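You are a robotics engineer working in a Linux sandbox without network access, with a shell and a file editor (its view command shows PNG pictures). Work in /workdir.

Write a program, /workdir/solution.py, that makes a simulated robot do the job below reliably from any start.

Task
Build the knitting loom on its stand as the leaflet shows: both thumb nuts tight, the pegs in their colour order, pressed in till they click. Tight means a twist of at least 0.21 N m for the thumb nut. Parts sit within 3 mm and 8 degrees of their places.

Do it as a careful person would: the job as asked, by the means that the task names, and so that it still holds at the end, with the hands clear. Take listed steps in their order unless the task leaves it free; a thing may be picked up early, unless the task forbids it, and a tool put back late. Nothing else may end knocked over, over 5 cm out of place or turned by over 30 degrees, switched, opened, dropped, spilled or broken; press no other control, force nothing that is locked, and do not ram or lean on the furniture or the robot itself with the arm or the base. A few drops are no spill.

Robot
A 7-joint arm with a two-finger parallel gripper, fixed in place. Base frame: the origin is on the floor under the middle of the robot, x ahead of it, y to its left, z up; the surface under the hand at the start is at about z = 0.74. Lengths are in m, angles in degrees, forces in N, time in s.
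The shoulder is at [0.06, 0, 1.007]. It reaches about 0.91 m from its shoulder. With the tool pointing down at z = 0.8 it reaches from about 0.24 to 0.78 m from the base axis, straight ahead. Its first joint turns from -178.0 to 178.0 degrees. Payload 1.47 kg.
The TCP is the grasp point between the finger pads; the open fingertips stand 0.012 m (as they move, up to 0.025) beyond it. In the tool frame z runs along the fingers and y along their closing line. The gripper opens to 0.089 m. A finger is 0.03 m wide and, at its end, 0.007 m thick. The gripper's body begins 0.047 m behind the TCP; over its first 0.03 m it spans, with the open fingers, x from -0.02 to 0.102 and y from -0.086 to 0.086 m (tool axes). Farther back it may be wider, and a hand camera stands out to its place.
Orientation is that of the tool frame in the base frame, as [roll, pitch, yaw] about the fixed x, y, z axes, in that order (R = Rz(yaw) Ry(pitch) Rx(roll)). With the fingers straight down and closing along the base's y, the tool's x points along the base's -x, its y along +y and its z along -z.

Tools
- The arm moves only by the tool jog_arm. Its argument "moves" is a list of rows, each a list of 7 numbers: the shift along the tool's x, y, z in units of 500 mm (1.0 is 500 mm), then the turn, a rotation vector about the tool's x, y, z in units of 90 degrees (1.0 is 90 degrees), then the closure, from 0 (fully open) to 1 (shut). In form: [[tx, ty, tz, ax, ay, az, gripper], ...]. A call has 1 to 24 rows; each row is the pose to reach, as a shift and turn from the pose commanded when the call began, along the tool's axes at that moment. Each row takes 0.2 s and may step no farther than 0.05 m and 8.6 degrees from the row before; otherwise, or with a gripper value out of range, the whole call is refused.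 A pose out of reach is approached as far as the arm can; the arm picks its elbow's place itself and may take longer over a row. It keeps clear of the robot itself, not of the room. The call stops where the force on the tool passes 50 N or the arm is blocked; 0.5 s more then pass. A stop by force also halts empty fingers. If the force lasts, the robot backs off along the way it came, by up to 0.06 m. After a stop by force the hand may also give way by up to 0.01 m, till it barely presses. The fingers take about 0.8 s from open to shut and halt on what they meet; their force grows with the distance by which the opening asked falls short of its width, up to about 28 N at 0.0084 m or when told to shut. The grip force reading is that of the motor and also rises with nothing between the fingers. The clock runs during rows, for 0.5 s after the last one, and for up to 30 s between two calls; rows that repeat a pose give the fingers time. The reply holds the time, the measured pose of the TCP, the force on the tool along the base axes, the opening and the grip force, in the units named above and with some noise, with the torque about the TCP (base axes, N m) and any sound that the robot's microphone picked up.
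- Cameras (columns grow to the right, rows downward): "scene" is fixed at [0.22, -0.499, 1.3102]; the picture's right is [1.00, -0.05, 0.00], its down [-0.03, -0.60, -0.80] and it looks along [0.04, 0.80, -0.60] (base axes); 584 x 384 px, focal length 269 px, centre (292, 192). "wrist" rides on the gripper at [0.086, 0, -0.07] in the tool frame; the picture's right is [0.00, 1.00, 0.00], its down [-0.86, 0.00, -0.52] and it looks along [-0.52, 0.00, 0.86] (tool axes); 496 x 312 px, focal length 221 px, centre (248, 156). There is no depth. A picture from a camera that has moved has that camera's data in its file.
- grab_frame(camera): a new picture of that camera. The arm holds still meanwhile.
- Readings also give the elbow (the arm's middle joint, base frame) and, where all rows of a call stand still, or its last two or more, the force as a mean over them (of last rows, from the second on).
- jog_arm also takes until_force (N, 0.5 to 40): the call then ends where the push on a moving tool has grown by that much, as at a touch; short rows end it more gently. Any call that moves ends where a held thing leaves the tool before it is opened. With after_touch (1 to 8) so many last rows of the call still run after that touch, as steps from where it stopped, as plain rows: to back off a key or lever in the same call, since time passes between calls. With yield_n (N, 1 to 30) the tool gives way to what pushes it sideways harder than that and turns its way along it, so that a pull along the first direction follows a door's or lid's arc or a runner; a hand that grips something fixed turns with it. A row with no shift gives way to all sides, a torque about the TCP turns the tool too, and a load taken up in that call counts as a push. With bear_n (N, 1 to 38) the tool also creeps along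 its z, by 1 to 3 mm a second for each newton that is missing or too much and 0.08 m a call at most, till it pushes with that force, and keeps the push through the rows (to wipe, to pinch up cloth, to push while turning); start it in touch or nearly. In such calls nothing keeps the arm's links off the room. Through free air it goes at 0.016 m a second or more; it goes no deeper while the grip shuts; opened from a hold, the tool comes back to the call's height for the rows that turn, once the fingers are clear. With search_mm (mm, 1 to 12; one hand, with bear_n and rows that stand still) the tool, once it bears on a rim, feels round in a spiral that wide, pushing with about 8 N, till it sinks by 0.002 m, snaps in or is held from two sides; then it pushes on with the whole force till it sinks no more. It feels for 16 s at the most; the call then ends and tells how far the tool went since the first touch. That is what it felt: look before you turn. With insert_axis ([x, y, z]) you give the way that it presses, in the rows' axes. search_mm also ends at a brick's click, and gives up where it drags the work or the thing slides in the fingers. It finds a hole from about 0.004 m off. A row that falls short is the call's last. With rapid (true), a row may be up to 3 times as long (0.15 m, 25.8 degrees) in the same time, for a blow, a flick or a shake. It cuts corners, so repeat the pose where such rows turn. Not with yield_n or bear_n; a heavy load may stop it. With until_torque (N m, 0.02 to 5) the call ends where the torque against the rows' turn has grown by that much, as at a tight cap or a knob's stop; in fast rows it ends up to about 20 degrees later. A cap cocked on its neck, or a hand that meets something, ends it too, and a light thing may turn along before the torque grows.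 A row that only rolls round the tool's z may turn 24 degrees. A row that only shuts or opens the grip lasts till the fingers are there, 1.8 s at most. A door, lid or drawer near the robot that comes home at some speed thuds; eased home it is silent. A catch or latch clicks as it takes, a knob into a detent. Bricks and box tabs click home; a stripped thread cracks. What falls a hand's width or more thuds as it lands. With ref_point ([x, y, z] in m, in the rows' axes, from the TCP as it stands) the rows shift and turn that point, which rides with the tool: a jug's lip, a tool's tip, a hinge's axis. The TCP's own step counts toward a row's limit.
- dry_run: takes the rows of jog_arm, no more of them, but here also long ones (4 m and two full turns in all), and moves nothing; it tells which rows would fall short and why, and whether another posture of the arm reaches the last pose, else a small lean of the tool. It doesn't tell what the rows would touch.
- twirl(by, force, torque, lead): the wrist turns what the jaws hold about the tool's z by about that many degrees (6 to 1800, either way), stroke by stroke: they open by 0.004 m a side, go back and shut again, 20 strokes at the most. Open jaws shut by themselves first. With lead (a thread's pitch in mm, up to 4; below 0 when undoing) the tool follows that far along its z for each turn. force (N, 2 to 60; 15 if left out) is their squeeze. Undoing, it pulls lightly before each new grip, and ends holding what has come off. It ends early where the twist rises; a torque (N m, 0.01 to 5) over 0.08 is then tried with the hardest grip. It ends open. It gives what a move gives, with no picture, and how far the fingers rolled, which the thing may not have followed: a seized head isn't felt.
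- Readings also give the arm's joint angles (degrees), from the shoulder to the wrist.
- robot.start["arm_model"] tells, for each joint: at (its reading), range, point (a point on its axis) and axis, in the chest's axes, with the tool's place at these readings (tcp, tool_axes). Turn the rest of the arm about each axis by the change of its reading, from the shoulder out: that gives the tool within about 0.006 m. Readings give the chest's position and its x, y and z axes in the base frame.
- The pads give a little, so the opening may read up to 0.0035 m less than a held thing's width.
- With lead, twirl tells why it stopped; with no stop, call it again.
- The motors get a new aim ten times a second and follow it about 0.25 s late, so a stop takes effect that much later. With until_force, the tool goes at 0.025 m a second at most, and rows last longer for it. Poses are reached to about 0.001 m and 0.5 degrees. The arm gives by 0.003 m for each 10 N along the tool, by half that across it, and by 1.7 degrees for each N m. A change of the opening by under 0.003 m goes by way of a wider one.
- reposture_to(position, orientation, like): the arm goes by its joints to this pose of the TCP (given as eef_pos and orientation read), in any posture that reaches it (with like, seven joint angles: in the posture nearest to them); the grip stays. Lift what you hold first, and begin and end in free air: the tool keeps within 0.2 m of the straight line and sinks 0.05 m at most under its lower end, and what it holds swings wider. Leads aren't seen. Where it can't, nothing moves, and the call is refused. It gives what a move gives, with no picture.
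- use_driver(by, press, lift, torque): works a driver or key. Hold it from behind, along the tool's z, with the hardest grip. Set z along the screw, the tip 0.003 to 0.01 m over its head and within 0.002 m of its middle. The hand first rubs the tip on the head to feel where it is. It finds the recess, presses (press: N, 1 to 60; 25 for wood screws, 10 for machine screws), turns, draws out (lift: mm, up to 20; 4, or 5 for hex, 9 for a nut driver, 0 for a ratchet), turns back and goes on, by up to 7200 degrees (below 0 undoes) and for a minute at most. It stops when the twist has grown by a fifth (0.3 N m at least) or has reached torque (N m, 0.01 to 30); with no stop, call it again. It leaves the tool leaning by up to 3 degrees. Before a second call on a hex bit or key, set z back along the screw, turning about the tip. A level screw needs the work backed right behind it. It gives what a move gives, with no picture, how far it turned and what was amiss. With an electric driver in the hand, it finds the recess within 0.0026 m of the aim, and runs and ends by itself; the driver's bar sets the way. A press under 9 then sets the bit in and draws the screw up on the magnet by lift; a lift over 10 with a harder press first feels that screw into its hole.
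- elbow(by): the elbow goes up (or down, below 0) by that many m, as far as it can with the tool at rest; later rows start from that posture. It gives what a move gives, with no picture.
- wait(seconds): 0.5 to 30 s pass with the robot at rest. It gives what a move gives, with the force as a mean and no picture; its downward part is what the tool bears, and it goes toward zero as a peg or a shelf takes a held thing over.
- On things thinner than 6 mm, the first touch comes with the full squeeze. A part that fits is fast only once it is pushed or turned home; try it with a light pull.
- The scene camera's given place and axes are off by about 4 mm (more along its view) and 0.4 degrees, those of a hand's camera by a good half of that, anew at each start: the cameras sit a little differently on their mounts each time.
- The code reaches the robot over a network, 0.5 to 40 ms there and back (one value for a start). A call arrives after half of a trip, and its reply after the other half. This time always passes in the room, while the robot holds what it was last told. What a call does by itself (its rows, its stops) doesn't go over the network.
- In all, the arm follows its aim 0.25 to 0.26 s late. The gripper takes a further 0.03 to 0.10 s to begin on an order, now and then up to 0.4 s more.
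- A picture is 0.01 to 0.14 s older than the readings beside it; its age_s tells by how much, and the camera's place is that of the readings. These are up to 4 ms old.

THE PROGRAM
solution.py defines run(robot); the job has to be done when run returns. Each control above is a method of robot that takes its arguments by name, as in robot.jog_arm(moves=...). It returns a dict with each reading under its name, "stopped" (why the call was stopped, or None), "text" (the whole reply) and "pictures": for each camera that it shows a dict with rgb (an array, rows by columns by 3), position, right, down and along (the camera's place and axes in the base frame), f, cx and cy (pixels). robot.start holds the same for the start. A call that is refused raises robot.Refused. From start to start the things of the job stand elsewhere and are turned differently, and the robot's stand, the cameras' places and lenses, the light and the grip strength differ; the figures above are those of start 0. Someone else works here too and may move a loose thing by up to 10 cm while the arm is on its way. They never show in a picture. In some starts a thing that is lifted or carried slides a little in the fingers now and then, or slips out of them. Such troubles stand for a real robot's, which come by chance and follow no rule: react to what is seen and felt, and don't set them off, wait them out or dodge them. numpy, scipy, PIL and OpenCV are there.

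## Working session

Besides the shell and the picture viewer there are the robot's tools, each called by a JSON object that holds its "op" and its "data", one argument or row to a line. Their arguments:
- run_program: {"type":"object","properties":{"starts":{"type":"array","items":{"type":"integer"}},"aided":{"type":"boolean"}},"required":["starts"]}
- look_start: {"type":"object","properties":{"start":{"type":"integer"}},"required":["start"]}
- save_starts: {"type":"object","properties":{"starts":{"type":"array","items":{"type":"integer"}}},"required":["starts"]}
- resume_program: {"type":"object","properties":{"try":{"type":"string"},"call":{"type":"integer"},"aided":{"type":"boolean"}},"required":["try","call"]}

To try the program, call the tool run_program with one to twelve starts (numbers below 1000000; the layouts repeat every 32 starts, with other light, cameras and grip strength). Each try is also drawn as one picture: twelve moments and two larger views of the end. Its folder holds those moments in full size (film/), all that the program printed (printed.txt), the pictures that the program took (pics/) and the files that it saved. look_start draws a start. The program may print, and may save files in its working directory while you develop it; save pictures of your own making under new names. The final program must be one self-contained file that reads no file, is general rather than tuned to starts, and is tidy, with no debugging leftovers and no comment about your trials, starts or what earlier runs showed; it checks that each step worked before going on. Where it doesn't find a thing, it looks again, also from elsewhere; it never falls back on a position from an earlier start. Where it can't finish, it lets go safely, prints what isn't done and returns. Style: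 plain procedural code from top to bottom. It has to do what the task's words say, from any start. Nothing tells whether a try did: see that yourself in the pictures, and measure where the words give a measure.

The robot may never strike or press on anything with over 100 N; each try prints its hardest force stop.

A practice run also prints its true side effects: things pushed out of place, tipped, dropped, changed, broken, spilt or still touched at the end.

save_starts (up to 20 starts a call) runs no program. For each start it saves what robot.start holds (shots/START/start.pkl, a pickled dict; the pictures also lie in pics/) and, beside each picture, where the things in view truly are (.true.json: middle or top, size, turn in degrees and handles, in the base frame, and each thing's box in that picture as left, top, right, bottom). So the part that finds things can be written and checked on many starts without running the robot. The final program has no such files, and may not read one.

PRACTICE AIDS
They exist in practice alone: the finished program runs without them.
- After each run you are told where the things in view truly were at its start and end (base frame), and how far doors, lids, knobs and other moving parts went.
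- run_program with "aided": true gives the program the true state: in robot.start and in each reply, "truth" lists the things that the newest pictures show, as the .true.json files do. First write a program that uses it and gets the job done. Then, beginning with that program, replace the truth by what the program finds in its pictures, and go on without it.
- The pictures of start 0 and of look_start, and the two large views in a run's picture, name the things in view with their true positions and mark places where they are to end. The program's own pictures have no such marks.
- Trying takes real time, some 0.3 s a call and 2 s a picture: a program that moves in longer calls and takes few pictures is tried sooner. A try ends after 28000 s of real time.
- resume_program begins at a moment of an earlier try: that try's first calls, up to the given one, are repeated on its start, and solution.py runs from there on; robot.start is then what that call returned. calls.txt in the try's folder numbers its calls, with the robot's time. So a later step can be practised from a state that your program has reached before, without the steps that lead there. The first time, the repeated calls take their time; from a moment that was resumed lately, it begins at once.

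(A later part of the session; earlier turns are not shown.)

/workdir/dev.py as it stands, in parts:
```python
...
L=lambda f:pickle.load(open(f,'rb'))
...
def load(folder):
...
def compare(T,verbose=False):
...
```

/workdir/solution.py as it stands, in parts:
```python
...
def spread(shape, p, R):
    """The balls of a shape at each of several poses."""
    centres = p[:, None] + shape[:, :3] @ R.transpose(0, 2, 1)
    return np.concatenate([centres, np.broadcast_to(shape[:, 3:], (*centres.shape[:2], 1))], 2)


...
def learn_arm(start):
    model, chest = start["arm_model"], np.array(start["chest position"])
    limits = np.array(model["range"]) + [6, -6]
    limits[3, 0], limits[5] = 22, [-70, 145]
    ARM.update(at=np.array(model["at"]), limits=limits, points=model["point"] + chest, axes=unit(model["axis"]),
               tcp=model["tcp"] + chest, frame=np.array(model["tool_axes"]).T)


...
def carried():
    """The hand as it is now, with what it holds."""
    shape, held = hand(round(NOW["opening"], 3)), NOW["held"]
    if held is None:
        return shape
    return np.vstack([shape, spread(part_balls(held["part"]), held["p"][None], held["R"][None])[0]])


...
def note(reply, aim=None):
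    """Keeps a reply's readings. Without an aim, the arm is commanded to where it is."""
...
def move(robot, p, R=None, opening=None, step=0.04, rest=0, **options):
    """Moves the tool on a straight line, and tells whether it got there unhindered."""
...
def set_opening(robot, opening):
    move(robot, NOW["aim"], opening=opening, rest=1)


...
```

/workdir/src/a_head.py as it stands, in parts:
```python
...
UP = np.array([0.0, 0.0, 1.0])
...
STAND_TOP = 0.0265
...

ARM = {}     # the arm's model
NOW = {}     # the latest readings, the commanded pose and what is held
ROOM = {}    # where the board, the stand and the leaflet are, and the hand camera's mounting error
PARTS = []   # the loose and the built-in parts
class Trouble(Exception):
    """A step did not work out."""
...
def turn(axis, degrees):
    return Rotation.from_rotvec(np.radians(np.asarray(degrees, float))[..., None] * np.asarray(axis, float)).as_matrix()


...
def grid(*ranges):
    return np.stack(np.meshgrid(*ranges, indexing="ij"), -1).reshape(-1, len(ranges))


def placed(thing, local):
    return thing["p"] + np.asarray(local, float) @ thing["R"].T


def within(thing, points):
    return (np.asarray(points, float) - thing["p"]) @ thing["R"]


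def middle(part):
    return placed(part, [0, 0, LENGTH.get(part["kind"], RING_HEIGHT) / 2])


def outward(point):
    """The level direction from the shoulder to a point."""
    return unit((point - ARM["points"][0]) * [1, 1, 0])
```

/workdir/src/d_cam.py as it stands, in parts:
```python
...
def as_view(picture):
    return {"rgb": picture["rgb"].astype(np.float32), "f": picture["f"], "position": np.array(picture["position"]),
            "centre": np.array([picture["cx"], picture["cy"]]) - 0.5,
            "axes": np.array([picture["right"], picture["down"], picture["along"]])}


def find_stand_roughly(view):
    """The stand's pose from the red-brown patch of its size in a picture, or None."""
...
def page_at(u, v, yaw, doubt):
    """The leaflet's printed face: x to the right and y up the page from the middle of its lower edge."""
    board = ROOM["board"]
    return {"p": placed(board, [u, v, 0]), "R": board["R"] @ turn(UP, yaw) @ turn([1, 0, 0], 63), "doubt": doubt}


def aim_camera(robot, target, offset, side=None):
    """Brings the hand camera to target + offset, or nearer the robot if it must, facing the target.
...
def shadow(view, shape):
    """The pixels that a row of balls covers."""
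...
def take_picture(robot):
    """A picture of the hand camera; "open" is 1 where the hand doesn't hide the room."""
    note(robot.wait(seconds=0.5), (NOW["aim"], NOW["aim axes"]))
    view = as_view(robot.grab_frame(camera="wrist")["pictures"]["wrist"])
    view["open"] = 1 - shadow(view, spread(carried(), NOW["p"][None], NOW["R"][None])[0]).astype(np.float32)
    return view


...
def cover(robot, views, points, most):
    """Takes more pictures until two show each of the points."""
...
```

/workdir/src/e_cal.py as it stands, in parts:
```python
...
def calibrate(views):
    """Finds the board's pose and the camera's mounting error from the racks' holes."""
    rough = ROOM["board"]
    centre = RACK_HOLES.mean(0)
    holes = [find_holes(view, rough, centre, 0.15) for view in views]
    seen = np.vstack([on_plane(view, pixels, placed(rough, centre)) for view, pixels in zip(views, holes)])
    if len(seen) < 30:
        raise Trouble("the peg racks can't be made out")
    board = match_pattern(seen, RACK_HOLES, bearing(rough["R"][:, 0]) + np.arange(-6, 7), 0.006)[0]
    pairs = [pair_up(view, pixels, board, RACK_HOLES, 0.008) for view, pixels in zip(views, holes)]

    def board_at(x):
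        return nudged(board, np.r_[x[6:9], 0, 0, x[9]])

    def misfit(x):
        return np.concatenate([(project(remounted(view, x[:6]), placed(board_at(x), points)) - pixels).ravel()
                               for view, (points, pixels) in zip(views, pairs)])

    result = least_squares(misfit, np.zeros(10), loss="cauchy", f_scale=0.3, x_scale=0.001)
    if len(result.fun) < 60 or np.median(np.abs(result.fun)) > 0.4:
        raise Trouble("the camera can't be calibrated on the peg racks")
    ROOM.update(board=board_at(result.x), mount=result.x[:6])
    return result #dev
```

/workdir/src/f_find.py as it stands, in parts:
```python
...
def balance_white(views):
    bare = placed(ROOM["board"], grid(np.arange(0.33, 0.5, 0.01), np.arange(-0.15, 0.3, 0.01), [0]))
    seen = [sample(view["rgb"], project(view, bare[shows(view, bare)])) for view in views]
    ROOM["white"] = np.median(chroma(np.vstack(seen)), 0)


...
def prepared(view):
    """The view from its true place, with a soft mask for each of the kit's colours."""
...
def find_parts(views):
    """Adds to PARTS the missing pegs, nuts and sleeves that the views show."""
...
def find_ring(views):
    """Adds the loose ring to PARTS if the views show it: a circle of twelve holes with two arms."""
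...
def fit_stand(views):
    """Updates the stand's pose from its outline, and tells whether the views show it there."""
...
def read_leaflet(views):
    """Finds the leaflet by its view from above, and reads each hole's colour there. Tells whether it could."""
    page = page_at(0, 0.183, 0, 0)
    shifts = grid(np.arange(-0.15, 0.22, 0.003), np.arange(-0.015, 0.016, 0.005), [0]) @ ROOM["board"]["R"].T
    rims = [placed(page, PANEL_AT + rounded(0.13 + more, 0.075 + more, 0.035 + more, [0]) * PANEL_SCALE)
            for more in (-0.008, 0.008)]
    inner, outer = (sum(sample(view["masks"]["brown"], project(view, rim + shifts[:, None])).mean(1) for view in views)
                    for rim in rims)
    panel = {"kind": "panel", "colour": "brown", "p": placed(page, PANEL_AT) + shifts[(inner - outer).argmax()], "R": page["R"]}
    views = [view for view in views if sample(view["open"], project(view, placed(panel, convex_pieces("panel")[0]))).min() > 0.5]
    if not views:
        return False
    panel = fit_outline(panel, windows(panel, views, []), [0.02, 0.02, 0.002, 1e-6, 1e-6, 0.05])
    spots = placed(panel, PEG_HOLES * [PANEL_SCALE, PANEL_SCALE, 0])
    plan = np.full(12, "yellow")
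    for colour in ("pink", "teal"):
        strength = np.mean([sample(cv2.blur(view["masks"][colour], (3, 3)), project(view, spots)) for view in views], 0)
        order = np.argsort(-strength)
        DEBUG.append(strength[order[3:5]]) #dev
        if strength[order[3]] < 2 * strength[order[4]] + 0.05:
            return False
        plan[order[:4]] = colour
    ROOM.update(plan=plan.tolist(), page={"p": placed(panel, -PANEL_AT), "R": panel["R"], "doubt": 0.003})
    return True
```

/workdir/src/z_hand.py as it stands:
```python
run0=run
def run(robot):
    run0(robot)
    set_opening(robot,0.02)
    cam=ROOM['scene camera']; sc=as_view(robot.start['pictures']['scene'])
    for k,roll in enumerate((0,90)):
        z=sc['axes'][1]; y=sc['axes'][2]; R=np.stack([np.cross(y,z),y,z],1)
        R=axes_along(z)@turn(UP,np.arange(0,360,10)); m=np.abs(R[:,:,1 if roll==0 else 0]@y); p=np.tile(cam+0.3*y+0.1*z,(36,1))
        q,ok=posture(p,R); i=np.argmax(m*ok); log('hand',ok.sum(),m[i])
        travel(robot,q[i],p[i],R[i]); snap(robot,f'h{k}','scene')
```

```bash
cd /workdir && sed -n 95,215p runs/014_start0/solution.py | cut -c1-260; ls runs/014_start0/pics
```

```text
    _,x,y,yaw=min(res); B=turn(UP,yaw)
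    if B[:2,1]@[x,y]<0: B=turn(UP,yaw+180)
    return np.array([x,y,0]),B
def view_pose(target,dist,side,slants=(0,10,20,30,40,50)):
    out=np.degrees(np.arctan2(target[1],target[0]-0.06))
    for s in slants:
        R=turn([np.sin(np.radians(out)),-np.cos(np.radians(out)),0],s)@tool(side,31.17,side)
        p=target-R@CAM_AXES[2]*dist-R@CAM_AT
        if posture(p,R)[1][0]: return p,R
from scipy.optimize import least_squares
from scipy import ndimage
def cast(c,uv):
    uv=np.asarray(uv,float)
    return unit(c['along']+(uv[...,:1]-c['cx'])/c['f']*c['right']+(uv[...,1:]-c['cy'])/c['f']*c['down'])
def on_plane(c,uv,z):
    d=cast(c,uv); return c['position']+d*((z-c['position'][2])/d[...,2])[...,None]
def sample(img,uv):
    uv=np.clip(uv,-9,9999).astype(np.float32); sh=uv.shape[:-1]
    uv=uv.reshape(-1,sh[-1],2)
    return cv2.remap(img,uv[...,0],uv[...,1],cv2.INTER_LINEAR).reshape(sh+img.shape[2:])
def dark_holes(c,centre,half,radius=0.003,res=0.0005):
    g=np.arange(-half,half,res); P=np.stack(np.broadcast_arrays(centre[0]+g[None],centre[1]+g[:,None],centre[2]),-1)
    im=sample(c['rgb'].astype(np.float32),proj(c,P)); red=im[...,0]
    k=int(2.3*radius/res); r=np.hypot(*np.mgrid[-k:k+1,-k:k+1])*res
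    T=np.clip((r-radius)/0.001+0.5,0,1).astype(np.float32)
    s=np.pad(cv2.matchTemplate(red,T,cv2.TM_CCOEFF_NORMED),k)
    out=[]
    for i,j in zip(*np.nonzero((s>0.7)&(s==cv2.dilate(s,np.ones((k,k)))))):
        w=red[i-k:i+k+1,j-k:j+k+1]; rim=(r>1.6*radius)&(r<2.1*radius)
        hi=np.median(w[rim]); lo=np.median(w[r<0.5*radius])
        if lo>0.62*hi or w[rim].min()<0.65*hi: continue
        m=np.clip((0.8*hi+0.2*lo-w)/(0.5*(hi-lo)),0,1)*(r<1.7*radius)
        out.append([*(P[i-k:i+k+1,j-k:j+k+1]*m[...,None]).sum((0,1))/m.sum(),np.sqrt(m.sum()/np.pi)*res])
    return np.array(out).reshape(-1,4)
def mounted(c,x):
    A=np.array([c['right'],c['down'],c['along']]); A2=Rotation.from_rotvec(x[3:6]).as_matrix()@A
    return dict(c,position=c['position']+x[:3]@A,right=A2[0],down=A2[1],along=A2[2])
def tipz(w): return 0.012+np.sqrt(0.055**2-(0.035465-(0.0888-w)/2)**2)-0.042039
def G(w): return 1-w/0.0888
def settle(robot,p,tol=0.0006,n=4,w=(1,1,.5)):
    for k in range(n):
        e=p-NOW['p']
        if np.linalg.norm(e*w)<tol: break
        move(robot,NOW['aim_p']+0.6*e,hold=0)
def st(tag):
    r=NOW['r']; extra=[l for l in r['text'].split('\n') if l.split(':')[0] not in('time_s','eef_pos','orientation','ft_force','moment','gripper_width','grip_force','joint angles','elbow','chest position','chest axes') and 'joints allow' not in l]
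    log(tag,r['time_s'],NOW['p'],'F',r['ft_force'],'M',r['moment'],'w',r['gripper_width'],r['grip_force'],extra)
def grab(robot,pt,R,wopen,w):
    p=np.array(pt)-R[:,2]*tipz(w)
    goto(robot,np.array([p[0],p[1],0.93]),R); move(robot,p+[0,0,0.05],grip=G(wopen)); move(robot,p+[0,0,0.01]); settle(robot,p+[0,0,0.01]); move(robot,p); settle(robot,p); st('at')
    move(robot,NOW['aim_p'],grip=1.0,hold=2); st('shut'); got=NOW['p'].copy()
    move(robot,np.array([p[0],p[1],0.94])); st('lift'); return got
def lower(robot,p,dz,f,**kw):
    goto(robot,np.array([p[0],p[1],0.95]),kw.pop('R',NOW['aim_R'])); move(robot,p); settle(robot,p); st('over')
    move(robot,NOW['aim_p']-[0,0,dz],step=0.01,until_force=f,hold=0); st('down')
def release(robot,w):
    move(robot,NOW['aim_p'],grip=G(w),hold=1); st('open'); move(robot,np.r_[NOW['aim_p'][:2],0.95])
O=np.array([0.5219+0.03536,0.2460+0.03536,0]); U=np.array([.70711,-.70711,0]); V=np.array([.70711,.70711,0])
X=np.r_[.00169,.00071,.00165,np.radians([.145,-.217,.043])]
def begin(robot,g):
    learn_arm(pickle.load(open('/workdir/shots/0/start.pkl','rb')) if 'arm_model' not in robot.start else robot.start); note(robot.wait(seconds=0.5)); NOW['grip']=g
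def ringholes(robot):
    goto(robot,*view_pose(np.array([0.557,0.283,0.836])-0.02*V,0.2,45))
    c=mounted(snap(robot,'ring')['pictures']['wrist'],X); H=dark_holes(c,np.array([0.557,0.283,0.836]),0.08)[:,:3]
    f=lambda x:np.stack([x[0]+0.055*np.cos(x[2]+np.radians(15+30*np.arange(12))),x[1]+0.055*np.sin(x[2]+np.radians(15+30*np.arange(12))),np.full(12,0.836)],1)
    r=least_squares(lambda x:np.linalg.norm(H[:,None]-f(x),axis=2).min(1),[0.557,0.283,-np.pi/4]); log('ring',len(H),r.x,r.fun.max())
    return f(r.x)
HOLES=np.array([[0.182+0.048*i,-0.075+0.056*j,0] for i in range(3) for j in range(4)])
def calib(robot):
    global X
    o=np.array([0.522,0.246,0.762]); mid=o+0.23*U+0.01*V; C=[]
    for side,lean in ((45,31),(-50,0),(120,0),(10,5)):
        R=tool(side,lean,side); goto(robot,mid-R@CAM_AXES[2]*0.24-R@CAM_AT,R); C.append(snap(robot,f'c{len(C)}')['pictures']['wrist'])
    obs=[]
    for k,c in enumerate(C):
        for h in dark_holes(c,mid,0.12):
            e=np.linalg.norm(o+HOLES@turn(UP,-45).T-h[:3],axis=1)
            if e.min()<0.008: obs.append((k,e.argmin(),proj(c,h[:3])))
    def res(x):
        P=HOLES@turn(UP,x[9]).T+x[6:9]; cs=[mounted(c,x) for c in C]
        return np.concatenate([proj(cs[k],P[j])-uv for k,j,uv in obs])
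    r=least_squares(res,np.r_[np.zeros(6),o,-45],loss='soft_l1',f_scale=0.3); X=r.x
    log('rms',len(obs),np.sqrt(np.mean(r.fun**2)),X[:3]*1000,np.degrees(X[3:6]),X[6:], np.sqrt(np.diag(np.linalg.inv(r.jac.T@r.jac)))*150)
X=np.r_[.00134,.00144,.00141,np.radians([-.01,-.319,.11])]
def run(robot):
    begin(robot,1.0)
    for j in range(10):
        r=move(robot,NOW['aim_p']-[0,0,0.0012],hold=1); st('press')
    snap(robot,'p0c')
    release(robot,0.03); move(robot,NOW['aim_p'],grip=0)
    H=ringholes(robot)
    c=np.array([0.566,0.107,0.755]); snap(robot,'p1')
    tipdir=np.r_[unit([float(x) for x in open('/workdir/dir.txt').read().split()]),0]; az=np.degrees(np.arctan2(tipdir[1],tipdir[0]))
    ax=unit(-tipdir+[0,0,0.05]); tip=c-ax*0.0235
    R=tool(az,45,az)
    low=tip+ax*0.026; low[2]=0.7502
    corner=np.array([-0.015,0,tipz(0.012)]); p=low-R@corner
    goto(robot,np.r_[p[:2],0.93],R); move(robot,p+[0,0,0.03],grip=G(0.03)); snap(robot,'l0'); move(robot,p+[0,0,0.008]); settle(robot,p+[0,0,0.008]);move(robot,p,until_force=5); st('at')
    move(robot,NOW['aim_p'],grip=1.0,hold=2); st('shut'); tl=NOW['R'].T@(tip-NOW['p']); al=NOW['R'].T@ax; log(tl,al)
    move(robot,np.r_[p[:2],0.94]); snap(robot,'l1')
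    lean=np.degrees(np.arccos(-al[2])); R=tool(45+15+180,lean,45+15); log(R@al)
    t=H[9-3*0-3*0-0 if False else 6]; t=H[9+0] if False else H[8]
    lean_to=45-15; R=tool(lean_to+180,lean,lean_to)
    if (R@al)[2]<0.99: R=tool(lean_to,lean,lean_to)
    log(R@al); t=t-R@tl
    lower(robot,t+[0,0,0.004],0.02,4,R=R); snap(robot,'l2'); log(NOW['q'])
    for j in range(14):
        r=move(robot,NOW['aim_p']-[0,0,0.0015],hold=1); st('press'); log(((t-NOW['p'])*1000).round(1))
        if 'click' in r['text']: break
    snap(robot,'l3')
    release(robot,0.025); snap(robot,'l4')
293_wrist.json
293_wrist.png
299_wrist.json
299_wrist.png
300_wrist.json
300_wrist.png
303_wrist.json
303_wrist.png
309_wrist.json
309_wrist.png
```

View /workdir/v/a.png

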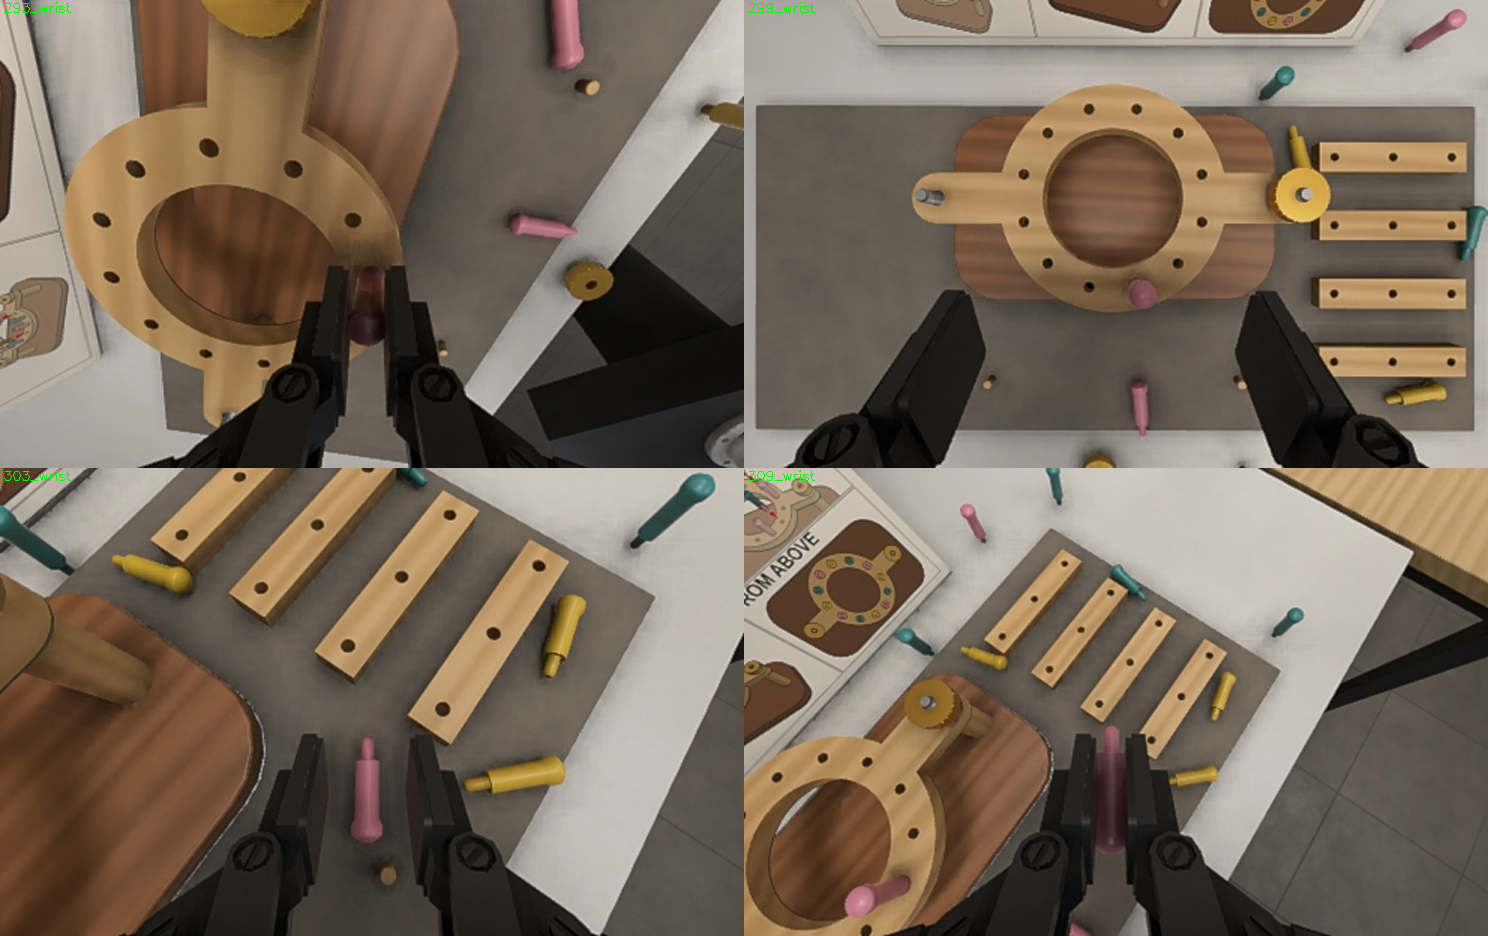

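```bash
cd /workdir && mkdir -p old && mv src/z_hand.py src/z_survey.py old/ && python3 - <<'E'
import re
s=open('src/d_cam.py').read()
s=s.replace('''    view["open"] = 1 - shadow(view, spread(carried(), NOW["p"][None], NOW["R"][None])[0]).astype(np.float32)
    return view
''','''    view["open"] = 1 - shadow(view, spread(carried(), NOW["p"][None], NOW["R"][None])[0]).astype(np.float32)
    return prepared(view) if "white" in ROOM else view
''')
open('src/d_cam.py','w').write(s)
s=open('src/a_head.py').read()
s=s.replace('''ARM = {}  ''','''# The first pictures: the board's (u, v) that each aims at, the camera's place from there, and the way of its top.
SURVEY = [((-0.29, -0.02), (0, -0.02, 0.25), None), ((-0.10, -0.11), (0, 0, 0.23), None),
          ((0.06, -0.11), (0, 0, 0.23), None), ((0.22, -0.11), (0, 0, 0.23), None),
          ((0.23, 0.0), (0.08, -0.05, 0.16), 20), ((0.34, -0.02), (0.02, 0, 0.24), None),
          ((0.27, 0.14), (0, -0.02, 0.23), 90), ((0.21, 0.01), (-0.08, 0, 0.17), 170),
          ((0.23, -0.02), (0, -0.15, 0.2), 130), ((0.11, 0.15), (0, -0.03, 0.23), 90),
          ((-0.12, 0.10), (0, -0.02, 0.25), None)]

ARM = {}  ''')
open('src/a_head.py','w').write(s)
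E
cat > src/g_look.py <<'E'
# ---------------------------------------------------------------- looking around

def find_board(robot):
    """Guesses the board's pose from the stand. If no camera shows it, the hand draws back and turns aside."""
    pictures, facing, axes = robot.start["pictures"], outward(NOW["p"]), NOW["R"]
    ROOM["scene camera"] = np.array(pictures["scene"]["position"])
    for swing in (None, 0, -35, 35):
        if swing is not None:
            p = ARM["points"][0] + turn(UP, swing) @ (0.33 * facing + 0.12 * UP)
            move(robot, p, turn(UP, swing) @ axes, rest=2)
            pictures = {camera: robot.grab_frame(camera=camera)["pictures"][camera] for camera in pictures}
        for camera in ("scene", "wrist"):
            stand = find_stand_roughly(as_view(pictures[camera]))
            if stand is not None:
                ROOM.update(stand=stand, board={"p": placed(stand, [0, -0.05, -STAND_TOP]), "R": stand["R"]})
                ROOM["page"] = page_at(0.03, 0.183, 0, 0.02)
                return
    raise Trouble("the stand is nowhere to be seen")


def work_area(margin=0.0):
    """Points just over the table where parts may lie."""
    points = grid(np.arange(-0.34 - margin, 0.41 + margin, 0.02), np.arange(-0.17, 0.2 + margin, 0.02), [0.025])
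    return placed(ROOM["board"], points[(points[:, 1] < 0.16) | (np.abs(points[:, 0] - 0.03) > 0.23)])


def sweep(robot, shift):
    """Pictures of the whole work area."""
    board, views = ROOM["board"], []
    for target, offset, side in SURVEY:
        try:
            aim_camera(robot, placed(board, [*target, 0.015]), board["R"] @ offset + shift,
                       None if side is None else board["R"] @ turn(UP, side)[:, 0])
        except Trouble:
            continue
        views.append(take_picture(robot))
    cover(robot, views, work_area(), 4)
    return views


def survey(robot):
    """Calibrates the hand camera, and finds the board, the parts, the stand and the leaflet's colour order."""
    find_board(robot)
    set_opening(robot, 0.0)
    views = sweep(robot, np.zeros(3))
    if not calibrate(views):
        views += sweep(robot, -0.03 * outward(ROOM["board"]["p"]))
        if not calibrate(views):
            raise Trouble("the camera can't be calibrated on the peg racks")
    balance_white(views)
    views = [prepared(view) for view in views]
    find_ring(views)
    find_parts(views)
    ROOM["stand seen"] = fit_stand(views) #dev
    for u in (0.14, 0.08, 0.20, None):
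        if read_leaflet(views):
            break
        if u is None:
            raise Trouble("the leaflet can't be read")
        aim_camera(robot, placed(ROOM["board"], [u, 0.2, 0.045]), ROOM["board"]["R"] @ [0, -0.14, 0.17])
        views = [take_picture(robot)]


E
python3 - <<'E'
s=open('/workdir/src/e_cal.py').read()
s=s.replace('''    """Finds the board's pose and the camera's mounting error from the racks' holes."""''','''    """Finds the board's pose and the camera's mounting error from the racks' holes. Tells whether it could."""''')
s=s.replace('''        raise Trouble("the peg racks can't be made out")''','''        return False''')
s=s.replace('''        raise Trouble("the camera can't be calibrated on the peg racks")''','''        return False''')
s=s.replace('''    return result #dev''','''    return True''')
open('/workdir/src/e_cal.py','w').write(s)
E
cat > src/z_dev.py <<'E'
import pickle, time
np.set_printoptions(suppress=True,linewidth=200,precision=4)
def log(*a):
    with open('log.txt','a') as f: print(f"{NOW['reply']['time_s']:.0f}",*a,file=f)
class Rec:
    def __init__(s,r): s.r=r; s.n=0
    def __getattr__(s,k): return getattr(s.r,k)
    def grab_frame(s,camera):
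        r=s.r.grab_frame(camera=camera)
        pickle.dump({'c':r['pictures'][camera],'truth':r.get('truth'),'now':{k:NOW[k] for k in('p','R','q','opening')}},open(f'a{s.n:02d}.pkl','wb')); s.n+=1
        return r
def run(robot):
    robot=Rec(robot)
    pickle.dump(robot.start,open('start.pkl','wb'))
    learn_arm(robot.start); NOW.update(held=None,grip=0.0); note(robot.start)
    survey(robot)
    pickle.dump((ARM,ROOM,PARTS,{k:v for k,v in NOW.items() if k!='reply'}),open('state.pkl','wb'))
    print(len(PARTS),ROOM['stand seen'],''.join(c[0] for c in ROOM['plan']))
E
cat src/*.py > solution.py && python3 -c "
import ast;ast.parse(open('solution.py').read())"
```

```text
(no output)
```

{"op": "run_program", "data": {
  "starts": [43,44,46,47,48,49,50,51],
  "aided": true
}}

```text
start 43: the program ran to its end; ended at 49 s after 47 calls; force stops 0; side effects: none; picture: runs/018_start43/film.png
truly, at the start (base frame, m): loom ring middle [0.227, 0.483, 0.754], turned 24.0 degrees; wooden sleeve middle [0.405, 0.209, 0.776], turned -107.0 degrees; wooden sleeve middle [0.458, 0.144, 0.776], turned 118.0 degrees; thumb nut middle [0.208, 0.263, 0.747], turned 94.0 degrees; thumb nut middle [0.564, -0.059, 0.756], turned 118.0 degrees; pink loom peg middle [0.45, 0.018, 0.763], turned 156.0 degrees; teal loom peg middle [0.713, 0.038, 0.763], turned -94.0 degrees; yellow loom peg middle [0.716, 0.167, 0.755], turned -103.0 degrees; pink loom peg middle [0.356, 0.107, 0.763], turned -38.0 degrees; teal loom peg middle [0.78, 0.047, 0.763], turned 20.0 degrees; yellow loom peg middle [0.535, -0.027, 0.755], turned 147.0 degrees; pink loom peg middle [0.417, 0.035, 0.763], turned 173.0 degrees; teal loom peg middle [0.305, 0.146, 0.763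], turned 118.0 degrees; yellow loom peg middle [0.517, 0.019, 0.755], turned 27.0 degrees; pink loom peg middle [0.664, 0.131, 0.755], turned -121.0 degrees; teal loom peg middle [0.692, -0.026, 0.763], turned 167.0 degrees
truly, at the end (base frame, m): loom ring middle [0.227, 0.483, 0.754], turned 24.0 degrees; wooden sleeve middle [0.405, 0.209, 0.776], turned -107.0 degrees; wooden sleeve middle [0.458, 0.144, 0.776], turned 118.0 degrees; thumb nut middle [0.208, 0.263, 0.747], turned 94.0 degrees; thumb nut middle [0.564, -0.059, 0.756], turned 118.0 degrees; pink loom peg middle [0.45, 0.018, 0.763], turned 156.0 degrees; teal loom peg middle [0.713, 0.038, 0.763], turned -94.0 degrees; yellow loom peg middle [0.716, 0.167, 0.755], turned -103.0 degrees; pink loom peg middle [0.356, 0.107, 0.763], turned -38.0 degrees; teal loom peg middle [0.78, 0.047, 0.763], turned 20.0 degrees; yellow loom peg middle [0.535, -0.027, 0.755], turned 147.0 degrees; pink loom peg middle [0.417, 0.035, 0.763], turned 173.0 degrees; teal loom peg middle [0.305, 0.146, 0.763], turned 118.0 degrees; yellow loom peg middle [0.517, 0.019, 0.755], turned 27.0 degrees; pink loom peg middle [0.664, 0.131, 0.755], turned -121.0 degrees; teal loom peg middle [0.692, -0.026, 0.763], turned 167.0 degrees
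17 True ptyptyptypty

start 44: the program ran to its end; ended at 53 s after 47 calls; force stops 0; side effects: none; picture: runs/018_start44/film.png
truly, at the start (base frame, m): loom ring middle [0.308, 0.493, 0.756], turned 32.0 degrees; wooden sleeve middle [0.703, 0.354, 0.767], turned 104.0 degrees; wooden sleeve middle [0.85, 0.133, 0.767], turned -48.0 degrees; thumb nut middle [0.492, 0.249, 0.756], turned -171.0 degrees; thumb nut middle [0.562, 0.125, 0.756], turned 177.0 degrees; pink loom peg middle [0.652, 0.008, 0.755], turned 33.0 degrees; teal loom peg middle [0.731, 0.282, 0.755], turned 171.0 degrees; yellow loom peg middle [0.499, 0.199, 0.755], turned 113.0 degrees; pink loom peg middle [0.317, 0.263, 0.746], turned -134.0 degrees; teal loom peg middle [0.593, 0.04, 0.763], turned -151.0 degrees; yellow loom peg middle [0.703, 0.227, 0.755], turned 30.0 degrees; pink loom peg middle [0.447, 0.459, 0.755], turned 122.0 degrees; teal loom peg middle [0.516, 0.17, 0.755], turned 36.0 degrees; yellow loom peg middle [0.762, 0.157, 0.755], turned 38.0 degrees; pink loom peg middle [0.661, 0.395, 0.763], turned 124.0 degrees; teal loom peg middle [0.411, 0.193, 0.763], turned 1.0 degrees
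truly, at the end (base frame, m): loom ring middle [0.308, 0.493, 0.756], turned 32.0 degrees; wooden sleeve middle [0.703, 0.354, 0.767], turned 104.0 degrees; wooden sleeve middle [0.85, 0.133, 0.767], turned -48.0 degrees; thumb nut middle [0.492, 0.249, 0.756], turned -171.0 degrees; thumb nut middle [0.562, 0.125, 0.756], turned 177.0 degrees; pink loom peg middle [0.652, 0.008, 0.755], turned 33.0 degrees; yellow loom peg middle [0.499, 0.199, 0.755], turned 113.0 degrees; pink loom peg middle [0.317, 0.263, 0.746], turned -134.0 degrees; teal loom peg middle [0.593, 0.04, 0.763], turned -151.0 degrees; pink loom peg middle [0.447, 0.459, 0.755], turned 122.0 degrees; teal loom peg middle [0.516, 0.17, 0.755], turned 36.0 degrees; yellow loom peg middle [0.762, 0.157, 0.755], turned 38.0 degrees; teal loom peg middle [0.411, 0.193, 0.763], turned 1.0 degrees; yellow loom peg middle [0.743, 0.056, 0.763], turned -69.0 degrees; loom project board middle [0.522, 0.317, 0.751], turned -45.0 degrees; loom stand middle [0.557, 0.352, 0.801], turned -45.0 degrees
17 True ptyptyptypty

start 46: the program ran to its end; ended at 58 s after 47 calls; force stops 0; side effects: none; picture: runs/018_start46/film.png
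truly, at the start (base frame, m): loom ring middle [0.117, 0.628, 0.756], turned 176.0 degrees; wooden sleeve middle [0.321, 0.218, 0.767], turned 24.0 degrees; wooden sleeve middle [0.223, 0.395, 0.776], turned 30.0 degrees; thumb nut middle [0.218, 0.331, 0.747], turned 7.0 degrees; thumb nut middle [0.141, 0.417, 0.751], turned -38.0 degrees; pink loom peg middle [0.405, 0.222, 0.755], turned -141.0 degrees; teal loom peg middle [0.608, 0.344, 0.754], turned 137.0 degrees; yellow loom peg middle [0.36, 0.2, 0.763], turned 127.0 degrees; pink loom peg middle [0.258, 0.369, 0.755], turned 86.0 degrees; teal loom peg middle [0.558, 0.118, 0.763], turned -125.0 degrees; yellow loom peg middle [0.485, 0.138, 0.755], turned 148.0 degrees; pink loom peg middle [0.395, 0.151, 0.763], turned 100.0 degrees; teal loom peg middle [0.569, 0.169, 0.763], turned 155.0 degrees; yellow loom peg middle [0.27, 0.422, 0.755], turned -71.0 degrees; pink loom peg middle [0.504, 0.103, 0.763], turned -129.0 degrees; teal loom peg middle [0.498, 0.28, 0.761], turned -98.0 degrees
truly, at the end (base frame, m): loom ring middle [0.117, 0.628, 0.756], turned 176.0 degrees; wooden sleeve middle [0.321, 0.218, 0.767], turned 24.0 degrees; wooden sleeve middle [0.223, 0.395, 0.776], turned 30.0 degrees; thumb nut middle [0.218, 0.331, 0.747], turned 7.0 degrees; thumb nut middle [0.141, 0.417, 0.751], turned -38.0 degrees; pink loom peg middle [0.405, 0.222, 0.755], turned -141.0 degrees; teal loom peg middle [0.608, 0.344, 0.754], turned 137.0 degrees; yellow loom peg middle [0.36, 0.2, 0.763], turned 127.0 degrees; pink loom peg middle [0.258, 0.369, 0.755], turned 86.0 degrees; teal loom peg middle [0.558, 0.118, 0.763], turned -125.0 degrees; yellow loom peg middle [0.485, 0.138, 0.755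], turned 148.0 degrees; pink loom peg middle [0.395, 0.151, 0.763], turned 100.0 degrees; teal loom peg middle [0.569, 0.169, 0.763], turned 155.0 degrees; yellow loom peg middle [0.27, 0.422, 0.755], turned -71.0 degrees; pink loom peg middle [0.504, 0.103, 0.763], turned -129.0 degrees; teal loom peg middle [0.498, 0.28, 0.761], turned -98.0 degrees
17 True ptyptyptypty

start 47: the program ran to its end; ended at 50 s after 47 calls; force stops 0; side effects: none; picture: runs/018_start47/film.png
truly, at the start (base frame, m): loom ring middle [0.182, 0.534, 0.756], turned 34.0 degrees; wooden sleeve middle [0.545, 0.384, 0.767], turned -29.0 degrees; wooden sleeve middle [0.225, 0.221, 0.767], turned -72.0 degrees; thumb nut middle [0.295, 0.234, 0.756], turned -122.0 degrees; thumb nut middle [0.361, 0.157, 0.756], turned -75.0 degrees; pink loom peg middle [0.703, 0.222, 0.763], turned -37.0 degrees; teal loom peg middle [0.546, 0.055, 0.763], turned -104.0 degrees; yellow loom peg middle [0.588, 0.14, 0.763], turned -121.0 degrees; pink loom peg middle [0.145, 0.334, 0.763], turned -165.0 degrees; teal loom peg middle [0.651, 0.299, 0.763], turned -38.0 degrees; yellow loom peg middle [0.535, 0.17, 0.755], turned 55.0 degrees; pink loom peg middle [0.381, 0.231, 0.755], turned -69.0 degrees; teal loom peg middle [0.27, 0.302, 0.755], turned 164.0 degrees; yellow loom peg middle [0.41, 0.131, 0.755], turned -48.0 degrees; pink loom peg middle [0.491, 0.145, 0.755], turned -143.0 degrees; teal loom peg middle [0.449, 0.04, 0.763], turned 161.0 degrees
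truly, at the end (base frame, m): loom ring middle [0.182, 0.534, 0.756], turned 34.0 degrees; wooden sleeve middle [0.545, 0.384, 0.767], turned -29.0 degrees; wooden sleeve middle [0.225, 0.221, 0.767], turned -72.0 degrees; thumb nut middle [0.295, 0.234, 0.756], turned -122.0 degrees; thumb nut middle [0.361, 0.157, 0.756], turned -75.0 degrees; pink loom peg middle [0.703, 0.222, 0.763], turned -37.0 degrees; teal loom peg middle [0.546, 0.055, 0.763], turned -104.0 degrees; yellow loom peg middle [0.588, 0.14, 0.763], turned -121.0 degrees; pink loom peg middle [0.145, 0.334, 0.763], turned -165.0 degrees; teal loom peg middle [0.651, 0.299, 0.763], turned -38.0 degrees; yellow loom peg middle [0.535, 0.17, 0.755], turned 55.0 degrees; pink loom peg middle [0.381, 0.231, 0.755], turned -69.0 degrees; teal loom peg middle [0.27, 0.302, 0.755], turned 164.0 degrees; yellow loom peg middle [0.41, 0.131, 0.755], turned -48.0 degrees; pink loom peg middle [0.491, 0.145, 0.755], turned -143.0 degrees; teal loom peg middle [0.449, 0.04, 0.763], turned 161.0 degrees
16 True ptyptyptypty

start 48: the program ran to its end; ended at 52 s after 47 calls; force stops 0; side effects: none; picture: runs/018_start48/film.png
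truly, at the start (base frame, m): loom ring middle [0.233, 0.434, 0.756], turned -118.0 degrees; wooden sleeve middle [0.457, 0.128, 0.776], turned 0.0 degrees; wooden sleeve middle [0.741, 0.204, 0.749], turned 136.0 degrees; thumb nut middle [0.393, 0.208, 0.756], turned 124.0 degrees; thumb nut middle [0.532, 0.098, 0.756], turned 3.0 degrees; pink loom peg middle [0.722, 0.092, 0.755], turned 112.0 degrees; teal loom peg middle [0.347, 0.091, 0.763], turned -39.0 degrees; yellow loom peg middle [0.593, -0.095, 0.763], turned -148.0 degrees; pink loom peg middle [0.362, 0.228, 0.755], turned -139.0 degrees; teal loom peg middle [0.53, -0.022, 0.754], turned -89.0 degrees; yellow loom peg middle [0.429, 0.066, 0.763], turned 68.0 degrees; pink loom peg middle [0.349, 0.139, 0.763], turned 155.0 degrees; teal loom peg middle [0.578, 0.344, 0.763], turned 122.0 degrees; yellow loom peg middle [0.647, 0.141, 0.755], turned -140.0 degrees; pink loom peg middle [0.761, 0.035, 0.763], turned -71.0 degrees; teal loom peg middle [0.467, 0.011, 0.763], turned -176.0 degrees
truly, at the end (base frame, m): loom ring middle [0.233, 0.434, 0.756], turned -118.0 degrees; wooden sleeve middle [0.457, 0.128, 0.776], turned 0.0 degrees; wooden sleeve middle [0.741, 0.204, 0.749], turned 136.0 degrees; thumb nut middle [0.393, 0.208, 0.756], turned 124.0 degrees; thumb nut middle [0.532, 0.098, 0.756], turned 3.0 degrees; pink loom peg middle [0.722, 0.092, 0.755], turned 112.0 degrees; teal loom peg middle [0.347, 0.091, 0.763], turned -39.0 degrees; yellow loom peg middle [0.593, -0.095, 0.763], turned -148.0 degrees; pink loom peg middle [0.362, 0.228, 0.755], turned -139.0 degrees; teal loom peg middle [0.53, -0.022, 0.754], turned -89.0 degrees; yellow loom peg middle [0.429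, 0.066, 0.763], turned 68.0 degrees; pink loom peg middle [0.349, 0.139, 0.763], turned 155.0 degrees; teal loom peg middle [0.578, 0.344, 0.763], turned 122.0 degrees; yellow loom peg middle [0.647, 0.141, 0.755], turned -140.0 degrees; pink loom peg middle [0.761, 0.035, 0.763], turned -71.0 degrees; teal loom peg middle [0.467, 0.011, 0.763], turned -176.0 degrees
17 True ptyptyptypty

start 49: the program ran to its end; ended at 51 s after 47 calls; force stops 0; side effects: none; picture: runs/018_start49/film.png
truly, at the start (base frame, m): loom ring middle [0.334, 0.564, 0.756], turned -125.0 degrees; wooden sleeve middle [0.371, 0.302, 0.776], turned -128.0 degrees; wooden sleeve middle [0.293, 0.31, 0.767], turned 56.0 degrees; thumb nut middle [0.455, 0.163, 0.747], turned 102.0 degrees; thumb nut middle [0.566, 0.081, 0.756], turned 29.0 degrees; pink loom peg middle [0.832, 0.24, 0.763], turned 107.0 degrees; teal loom peg middle [0.646, 0.207, 0.755], turned -177.0 degrees; yellow loom peg middle [0.776, 0.247, 0.755], turned -137.0 degrees; pink loom peg middle [0.321, 0.26, 0.763], turned 2.0 degrees; teal loom peg middle [0.567, 0.014, 0.763], turned -46.0 degrees; yellow loom peg middle [0.423, 0.245, 0.755], turned -82.0 degrees; pink loom peg middle [0.531, 0.151, 0.755], turned 33.0 degrees; teal loom peg middle [0.723, 0.066, 0.763], turned 76.0 degrees; yellow loom peg middle [0.493, 0.129, 0.763], turned 92.0 degrees; pink loom peg middle [0.628, 0.034, 0.755], turned 113.0 degrees; teal loom peg middle [0.757, 0.049, 0.763], turned 42.0 degrees
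truly, at the end (base frame, m): loom ring middle [0.334, 0.564, 0.756], turned -125.0 degrees; wooden sleeve middle [0.371, 0.302, 0.776], turned -128.0 degrees; wooden sleeve middle [0.293, 0.31, 0.767], turned 56.0 degrees; thumb nut middle [0.455, 0.163, 0.747], turned 102.0 degrees; thumb nut middle [0.566, 0.081, 0.756], turned 29.0 degrees; pink loom peg middle [0.832, 0.24, 0.763], turned 107.0 degrees; teal loom peg middle [0.646, 0.207, 0.755], turned -177.0 degrees; yellow loom peg middle [0.776, 0.247, 0.755], turned -137.0 degrees; pink loom peg middle [0.321, 0.26, 0.763], turned 2.0 degrees; teal loom peg middle [0.567, 0.014, 0.763], turned -46.0 degrees; yellow loom peg middle [0.423, 0.245, 0.755], turned -82.0 degrees; pink loom peg middle [0.531, 0.151, 0.755], turned 33.0 degrees; teal loom peg middle [0.723, 0.066, 0.763], turned 76.0 degrees; yellow loom peg middle [0.493, 0.129, 0.763], turned 92.0 degrees; pink loom peg middle [0.628, 0.034, 0.755], turned 113.0 degrees; yellow loom peg middle [0.572, 0.198, 0.755], turned 47.0 degrees
17 True ptyptyptypty

start 50: the program ran to its end; ended at 51 s after 47 calls; force stops 0; side effects: none; picture: runs/018_start50/film.png
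truly, at the start (base frame, m): loom ring middle [0.297, 0.458, 0.756], turned -153.0 degrees; wooden sleeve middle [0.499, 0.098, 0.749], turned 137.0 degrees; wooden sleeve middle [0.735, -0.048, 0.767], turned 56.0 degrees; thumb nut middle [0.436, 0.217, 0.756], turned -135.0 degrees; thumb nut middle [0.534, 0.059, 0.747], turned -179.0 degrees; pink loom peg middle [0.759, 0.036, 0.763], turned -114.0 degrees; teal loom peg middle [0.647, 0.028, 0.755], turned -167.0 degrees; yellow loom peg middle [0.583, 0.177, 0.755], turned -94.0 degrees; teal loom peg middle [0.596, 0.033, 0.763], turned -110.0 degrees; yellow loom peg middle [0.582, 0.123, 0.755], turned -5.0 degrees; teal loom peg middle [0.668, -0.048, 0.763], turned 7.0 degrees; yellow loom peg middle [0.872, 0.083, 0.763], turned 103.0 degrees; pink loom peg middle [0.851, 0.235, 0.763], turned -161.0 degrees; teal loom peg middle [0.814, 0.262, 0.763], turned -54.0 degrees; yellow loom peg middle [0.518, 0.204, 0.755], turned 68.0 degrees
truly, at the end (base frame, m): loom ring middle [0.297, 0.458, 0.756], turned -153.0 degrees; wooden sleeve middle [0.499, 0.098, 0.749], turned 137.0 degrees; thumb nut middle [0.436, 0.217, 0.756], turned -135.0 degrees; thumb nut middle [0.534, 0.059, 0.747], turned -179.0 degrees; yellow loom peg middle [0.583, 0.177, 0.755], turned -94.0 degrees; yellow loom peg middle [0.582, 0.123, 0.755], turned -5.0 degrees; yellow loom peg middle [0.518, 0.204, 0.755], turned 68.0 degrees; loom stand middle [0.593, 0.317, 0.801], turned -45.0 degrees; loom leaflet middle [0.762, 0.486, 0.873], turned -45.0 degrees; loom project board middle [0.557, 0.281, 0.751], turned -45.0 degrees
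17 True ptyptyptypty

start 51: the program ran to its end; ended at 53 s after 48 calls; force stops 0; side effects: none; picture: runs/018_start51/film.png
truly, at the start (base frame, m): loom ring middle [0.24, 0.647, 0.754], turned -73.0 degrees; wooden sleeve middle [0.513, 0.296, 0.776], turned -55.0 degrees; wooden sleeve middle [0.352, 0.482, 0.776], turned 62.0 degrees; thumb nut middle [0.288, 0.395, 0.747], turned 51.0 degrees; thumb nut middle [0.583, 0.166, 0.756], turned 50.0 degrees; pink loom peg middle [0.791, 0.322, 0.763], turned -28.0 degrees; teal loom peg middle [0.408, 0.38, 0.755], turned -151.0 degrees; yellow loom peg middle [0.815, 0.257, 0.763], turned -90.0 degrees; pink loom peg middle [0.532, 0.267, 0.755], turned 32.0 degrees; teal loom peg middle [0.624, 0.333, 0.755], turned 143.0 degrees; pink loom peg middle [0.721, 0.187, 0.763], turned 174.0 degrees; teal loom peg middle [0.516, 0.199, 0.755], turned 149.0 degrees; yellow loom peg middle [0.381, 0.315, 0.746], turned 48.0 degrees; pink loom peg middle [0.779, 0.267, 0.763], turned -45.0 degrees; teal loom peg middle [0.409, 0.236, 0.763], turned 30.0 degrees; yellow loom peg middle [0.59, 0.1, 0.763], turned 127.0 degrees
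truly, at the end (base frame, m): loom ring middle [0.24, 0.647, 0.754], turned -73.0 degrees; wooden sleeve middle [0.513, 0.296, 0.776], turned -55.0 degrees; wooden sleeve middle [0.352, 0.482, 0.776], turned 62.0 degrees; thumb nut middle [0.288, 0.395, 0.747], turned 51.0 degrees; thumb nut middle [0.583, 0.166, 0.756], turned 50.0 degrees; pink loom peg middle [0.791, 0.322, 0.763], turned -28.0 degrees; teal loom peg middle [0.408, 0.38, 0.755], turned -151.0 degrees; pink loom peg middle [0.532, 0.267, 0.755], turned 32.0 degrees; teal loom peg middle [0.624, 0.333, 0.755], turned 143.0 degrees; yellow loom peg middle [0.816, 0.355, 0.746], turned 112.0 degrees; pink loom peg middle [0.721, 0.187, 0.763], turned 174.0 degrees; teal loom peg middle [0.516, 0.199, 0.755], turned 149.0 degrees; yellow loom peg middle [0.381, 0.315, 0.746], turned 48.0 degrees; pink loom peg middle [0.779, 0.267, 0.763], turned -45.0 degrees; teal loom peg middle [0.409, 0.236, 0.763], turned 30.0 degrees; yellow loom peg middle [0.59, 0.1, 0.763], turned 127.0 degrees
16 True ptyptyptypty
```

```bash
cd /workdir
cat > t14.py <<'E'
exec(open('dev.py').read())
for f in sorted(glob.glob('runs/018*')):
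    V,T=load(f); A,R_,P,N=L(f+'/state.pkl'); ROOM.update(R_); PARTS[:]=P; o,E=compare(T)
    print(f[-2:],len(PARTS),'mean',E.mean(0).round(1),'sd',E.std(0).round(2),o)
    if len(P)<17:
        V=[prepared(v) for v in V]; DEBUG.clear(); find_parts(V)
        print('   ',[(c,k,round(float(s),2),round(float(m),2),round(float(n),1),within(ROOM['board'],middle(p)).round(3)) for c,k,s,m,n,p in DEBUG])
E
python3 t14.py
```

```text
43 17 mean [1.  1.2 0.2 0.1] sd [0.52 0.58 0.32 0.26] []
44 17 mean [-0.9 -1.3  0.2  0.4] sd [0.44 0.33 0.45 1.1 ] []
46 17 mean [ 2.4 -0.3  0.5 -0.5] sd [0.58 0.53 0.43 1.5 ] ['yellow nut e[ 2.7 -0.2 -0.1] tilt 0/0', 'yellow nut e[3.5 0.5 0.8] tilt 53/53', 'teal peg e[ 2.6 -0.5  0.8] tilt 90/90', 'pink peg e[ 3.  -0.5  0.7] tilt 89/87', 'MISS teal peg [0.558, 0.118, 0.763] 0', 'teal peg e[ 2.7 -0.2  0.4] tilt 0/0', 'yellow peg e[ 3.  -1.4  1.3] tilt 82/87', 'pink peg e[ 3.  -1.2  0.4] tilt 0/0']
47 16 mean [ 0.9 -1.3  0.3 -0. ] sd [0.37 0.39 0.34 0.8 ] ['MISS wood sleeve [0.225, 0.221, 0.767] 0']
    [('wood', 'sleeve', 0.82, 0.4, 5.3, array([0.11 , 0.229, 0.035])), ('wood', 'sleeve', 0.81, 0.65, 2.7, array([0.526, 0.019, 0.021])), ('wood', 'sleeve', 0.81, 0.68, 2.9, array([0.524, 0.024, 0.019])), ('wood', 'sleeve', 0.81, 0.66, 2.8, array([0.524, 0.021, 0.02 ])), ('wood', 'sleeve', 0.81, 0.66, 2.9, array([0.525, 0.022, 0.017])), ('wood', 'sleeve', 0.81, 0.65, 2.9, array([0.527, 0.025, 0.018])), ('wood', 'sleeve', 0.81, 0.62, 2.1, array([0.54 , 0.028, 0.011])), ('wood', 'sleeve', 0.81, 0.68, 2.9, array([0.523, 0.026, 0.02 ])), ('wood', 'sleeve', 0.81, 0.67, 2.8, array([0.523, 0.022, 0.022])), ('wood', 'sleeve', 0.81, 0.66, 2.8, array([0.524, 0.031, 0.022])), ('wood', 'sleeve', 0.81, 0.64, 2.8, array([0.529, 0.036, 0.016])), ('wood', 'sleeve', 0.81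, 0.67, 2.9, array([0.522, 0.026, 0.023])), ('wood', 'sleeve', 0.81, 0.71, 2.9, array([0.519, 0.027, 0.024])), ('wood', 'sleeve', 0.81, 0.68, 2.9, array([0.522, 0.022, 0.022]))]
48 17 mean [1.7 0.9 0.4 0.2] sd [0.66 0.4  0.33 0.89] ['wood sleeve e[2.9 0.8 0.4] tilt 0/0']
49 17 mean [-0.2  1.4  0.4  0.4] sd [0.48 0.58 0.32 1.02] []
50 17 mean [ 0.4 -1.5  0.4  0.1] sd [0.48 0.44 0.34 0.96] []
51 16 mean [-1.9  0.3  0.6  0.2] sd [0.4  0.52 0.34 1.14] ['MISS wood sleeve [0.352, 0.482, 0.776] 0', 'teal peg e[-2.7 -0.2  0.5] tilt 0/0', 'yellow peg e[-2.7 -0.5  0.4] tilt 86/87']
    [('wood', 'sleeve', 0.87, 0.64, 3.8, array([ 0.532, -0.032,  0.01 ])), ('wood', 'sleeve', 0.85, 0.64, 3.7, array([ 0.531, -0.038,  0.013])), ('wood', 'sleeve', 0.85, 0.65, 3.7, array([ 0.53 , -0.037,  0.011])), ('wood', 'sleeve', 0.85, 0.63, 3.7, array([ 0.534, -0.034,  0.011])), ('wood', 'sleeve', 0.85, 0.63, 3.6, array([ 0.533, -0.041,  0.015])), ('wood', 'sleeve', 0.85, 0.63, 3.7, array([ 0.531, -0.043,  0.014])), ('wood', 'sleeve', 0.85, 0.63, 3.6, array([ 0.533, -0.036,  0.014])), ('wood', 'sleeve', 0.85, 0.64, 3.4, array([ 0.528, -0.051,  0.022])), ('wood', 'sleeve', 0.85, 0.67, 3.6, array([0.529, 0.012, 0.011])), ('wood', 'sleeve', 0.85, 0.63, 3.6, array([ 0.531, -0.045,  0.016])), ('wood', 'sleeve', 0.85, 0.62, 3.4, array([ 0.531, -0.054,  0.021])), ('wood', 'sleeve', 0.85, 0.67, 3.6, array([0.528, 0.01 , 0.013])), ('wood', 'sleeve', 0.85, 0.63, 3.6, array([ 0.531, -0.009,  0.011])), ('wood', 'sleeve', 0.85, 0.63, 3.4, array([0.528, 0.02 , 0.016]))]
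```

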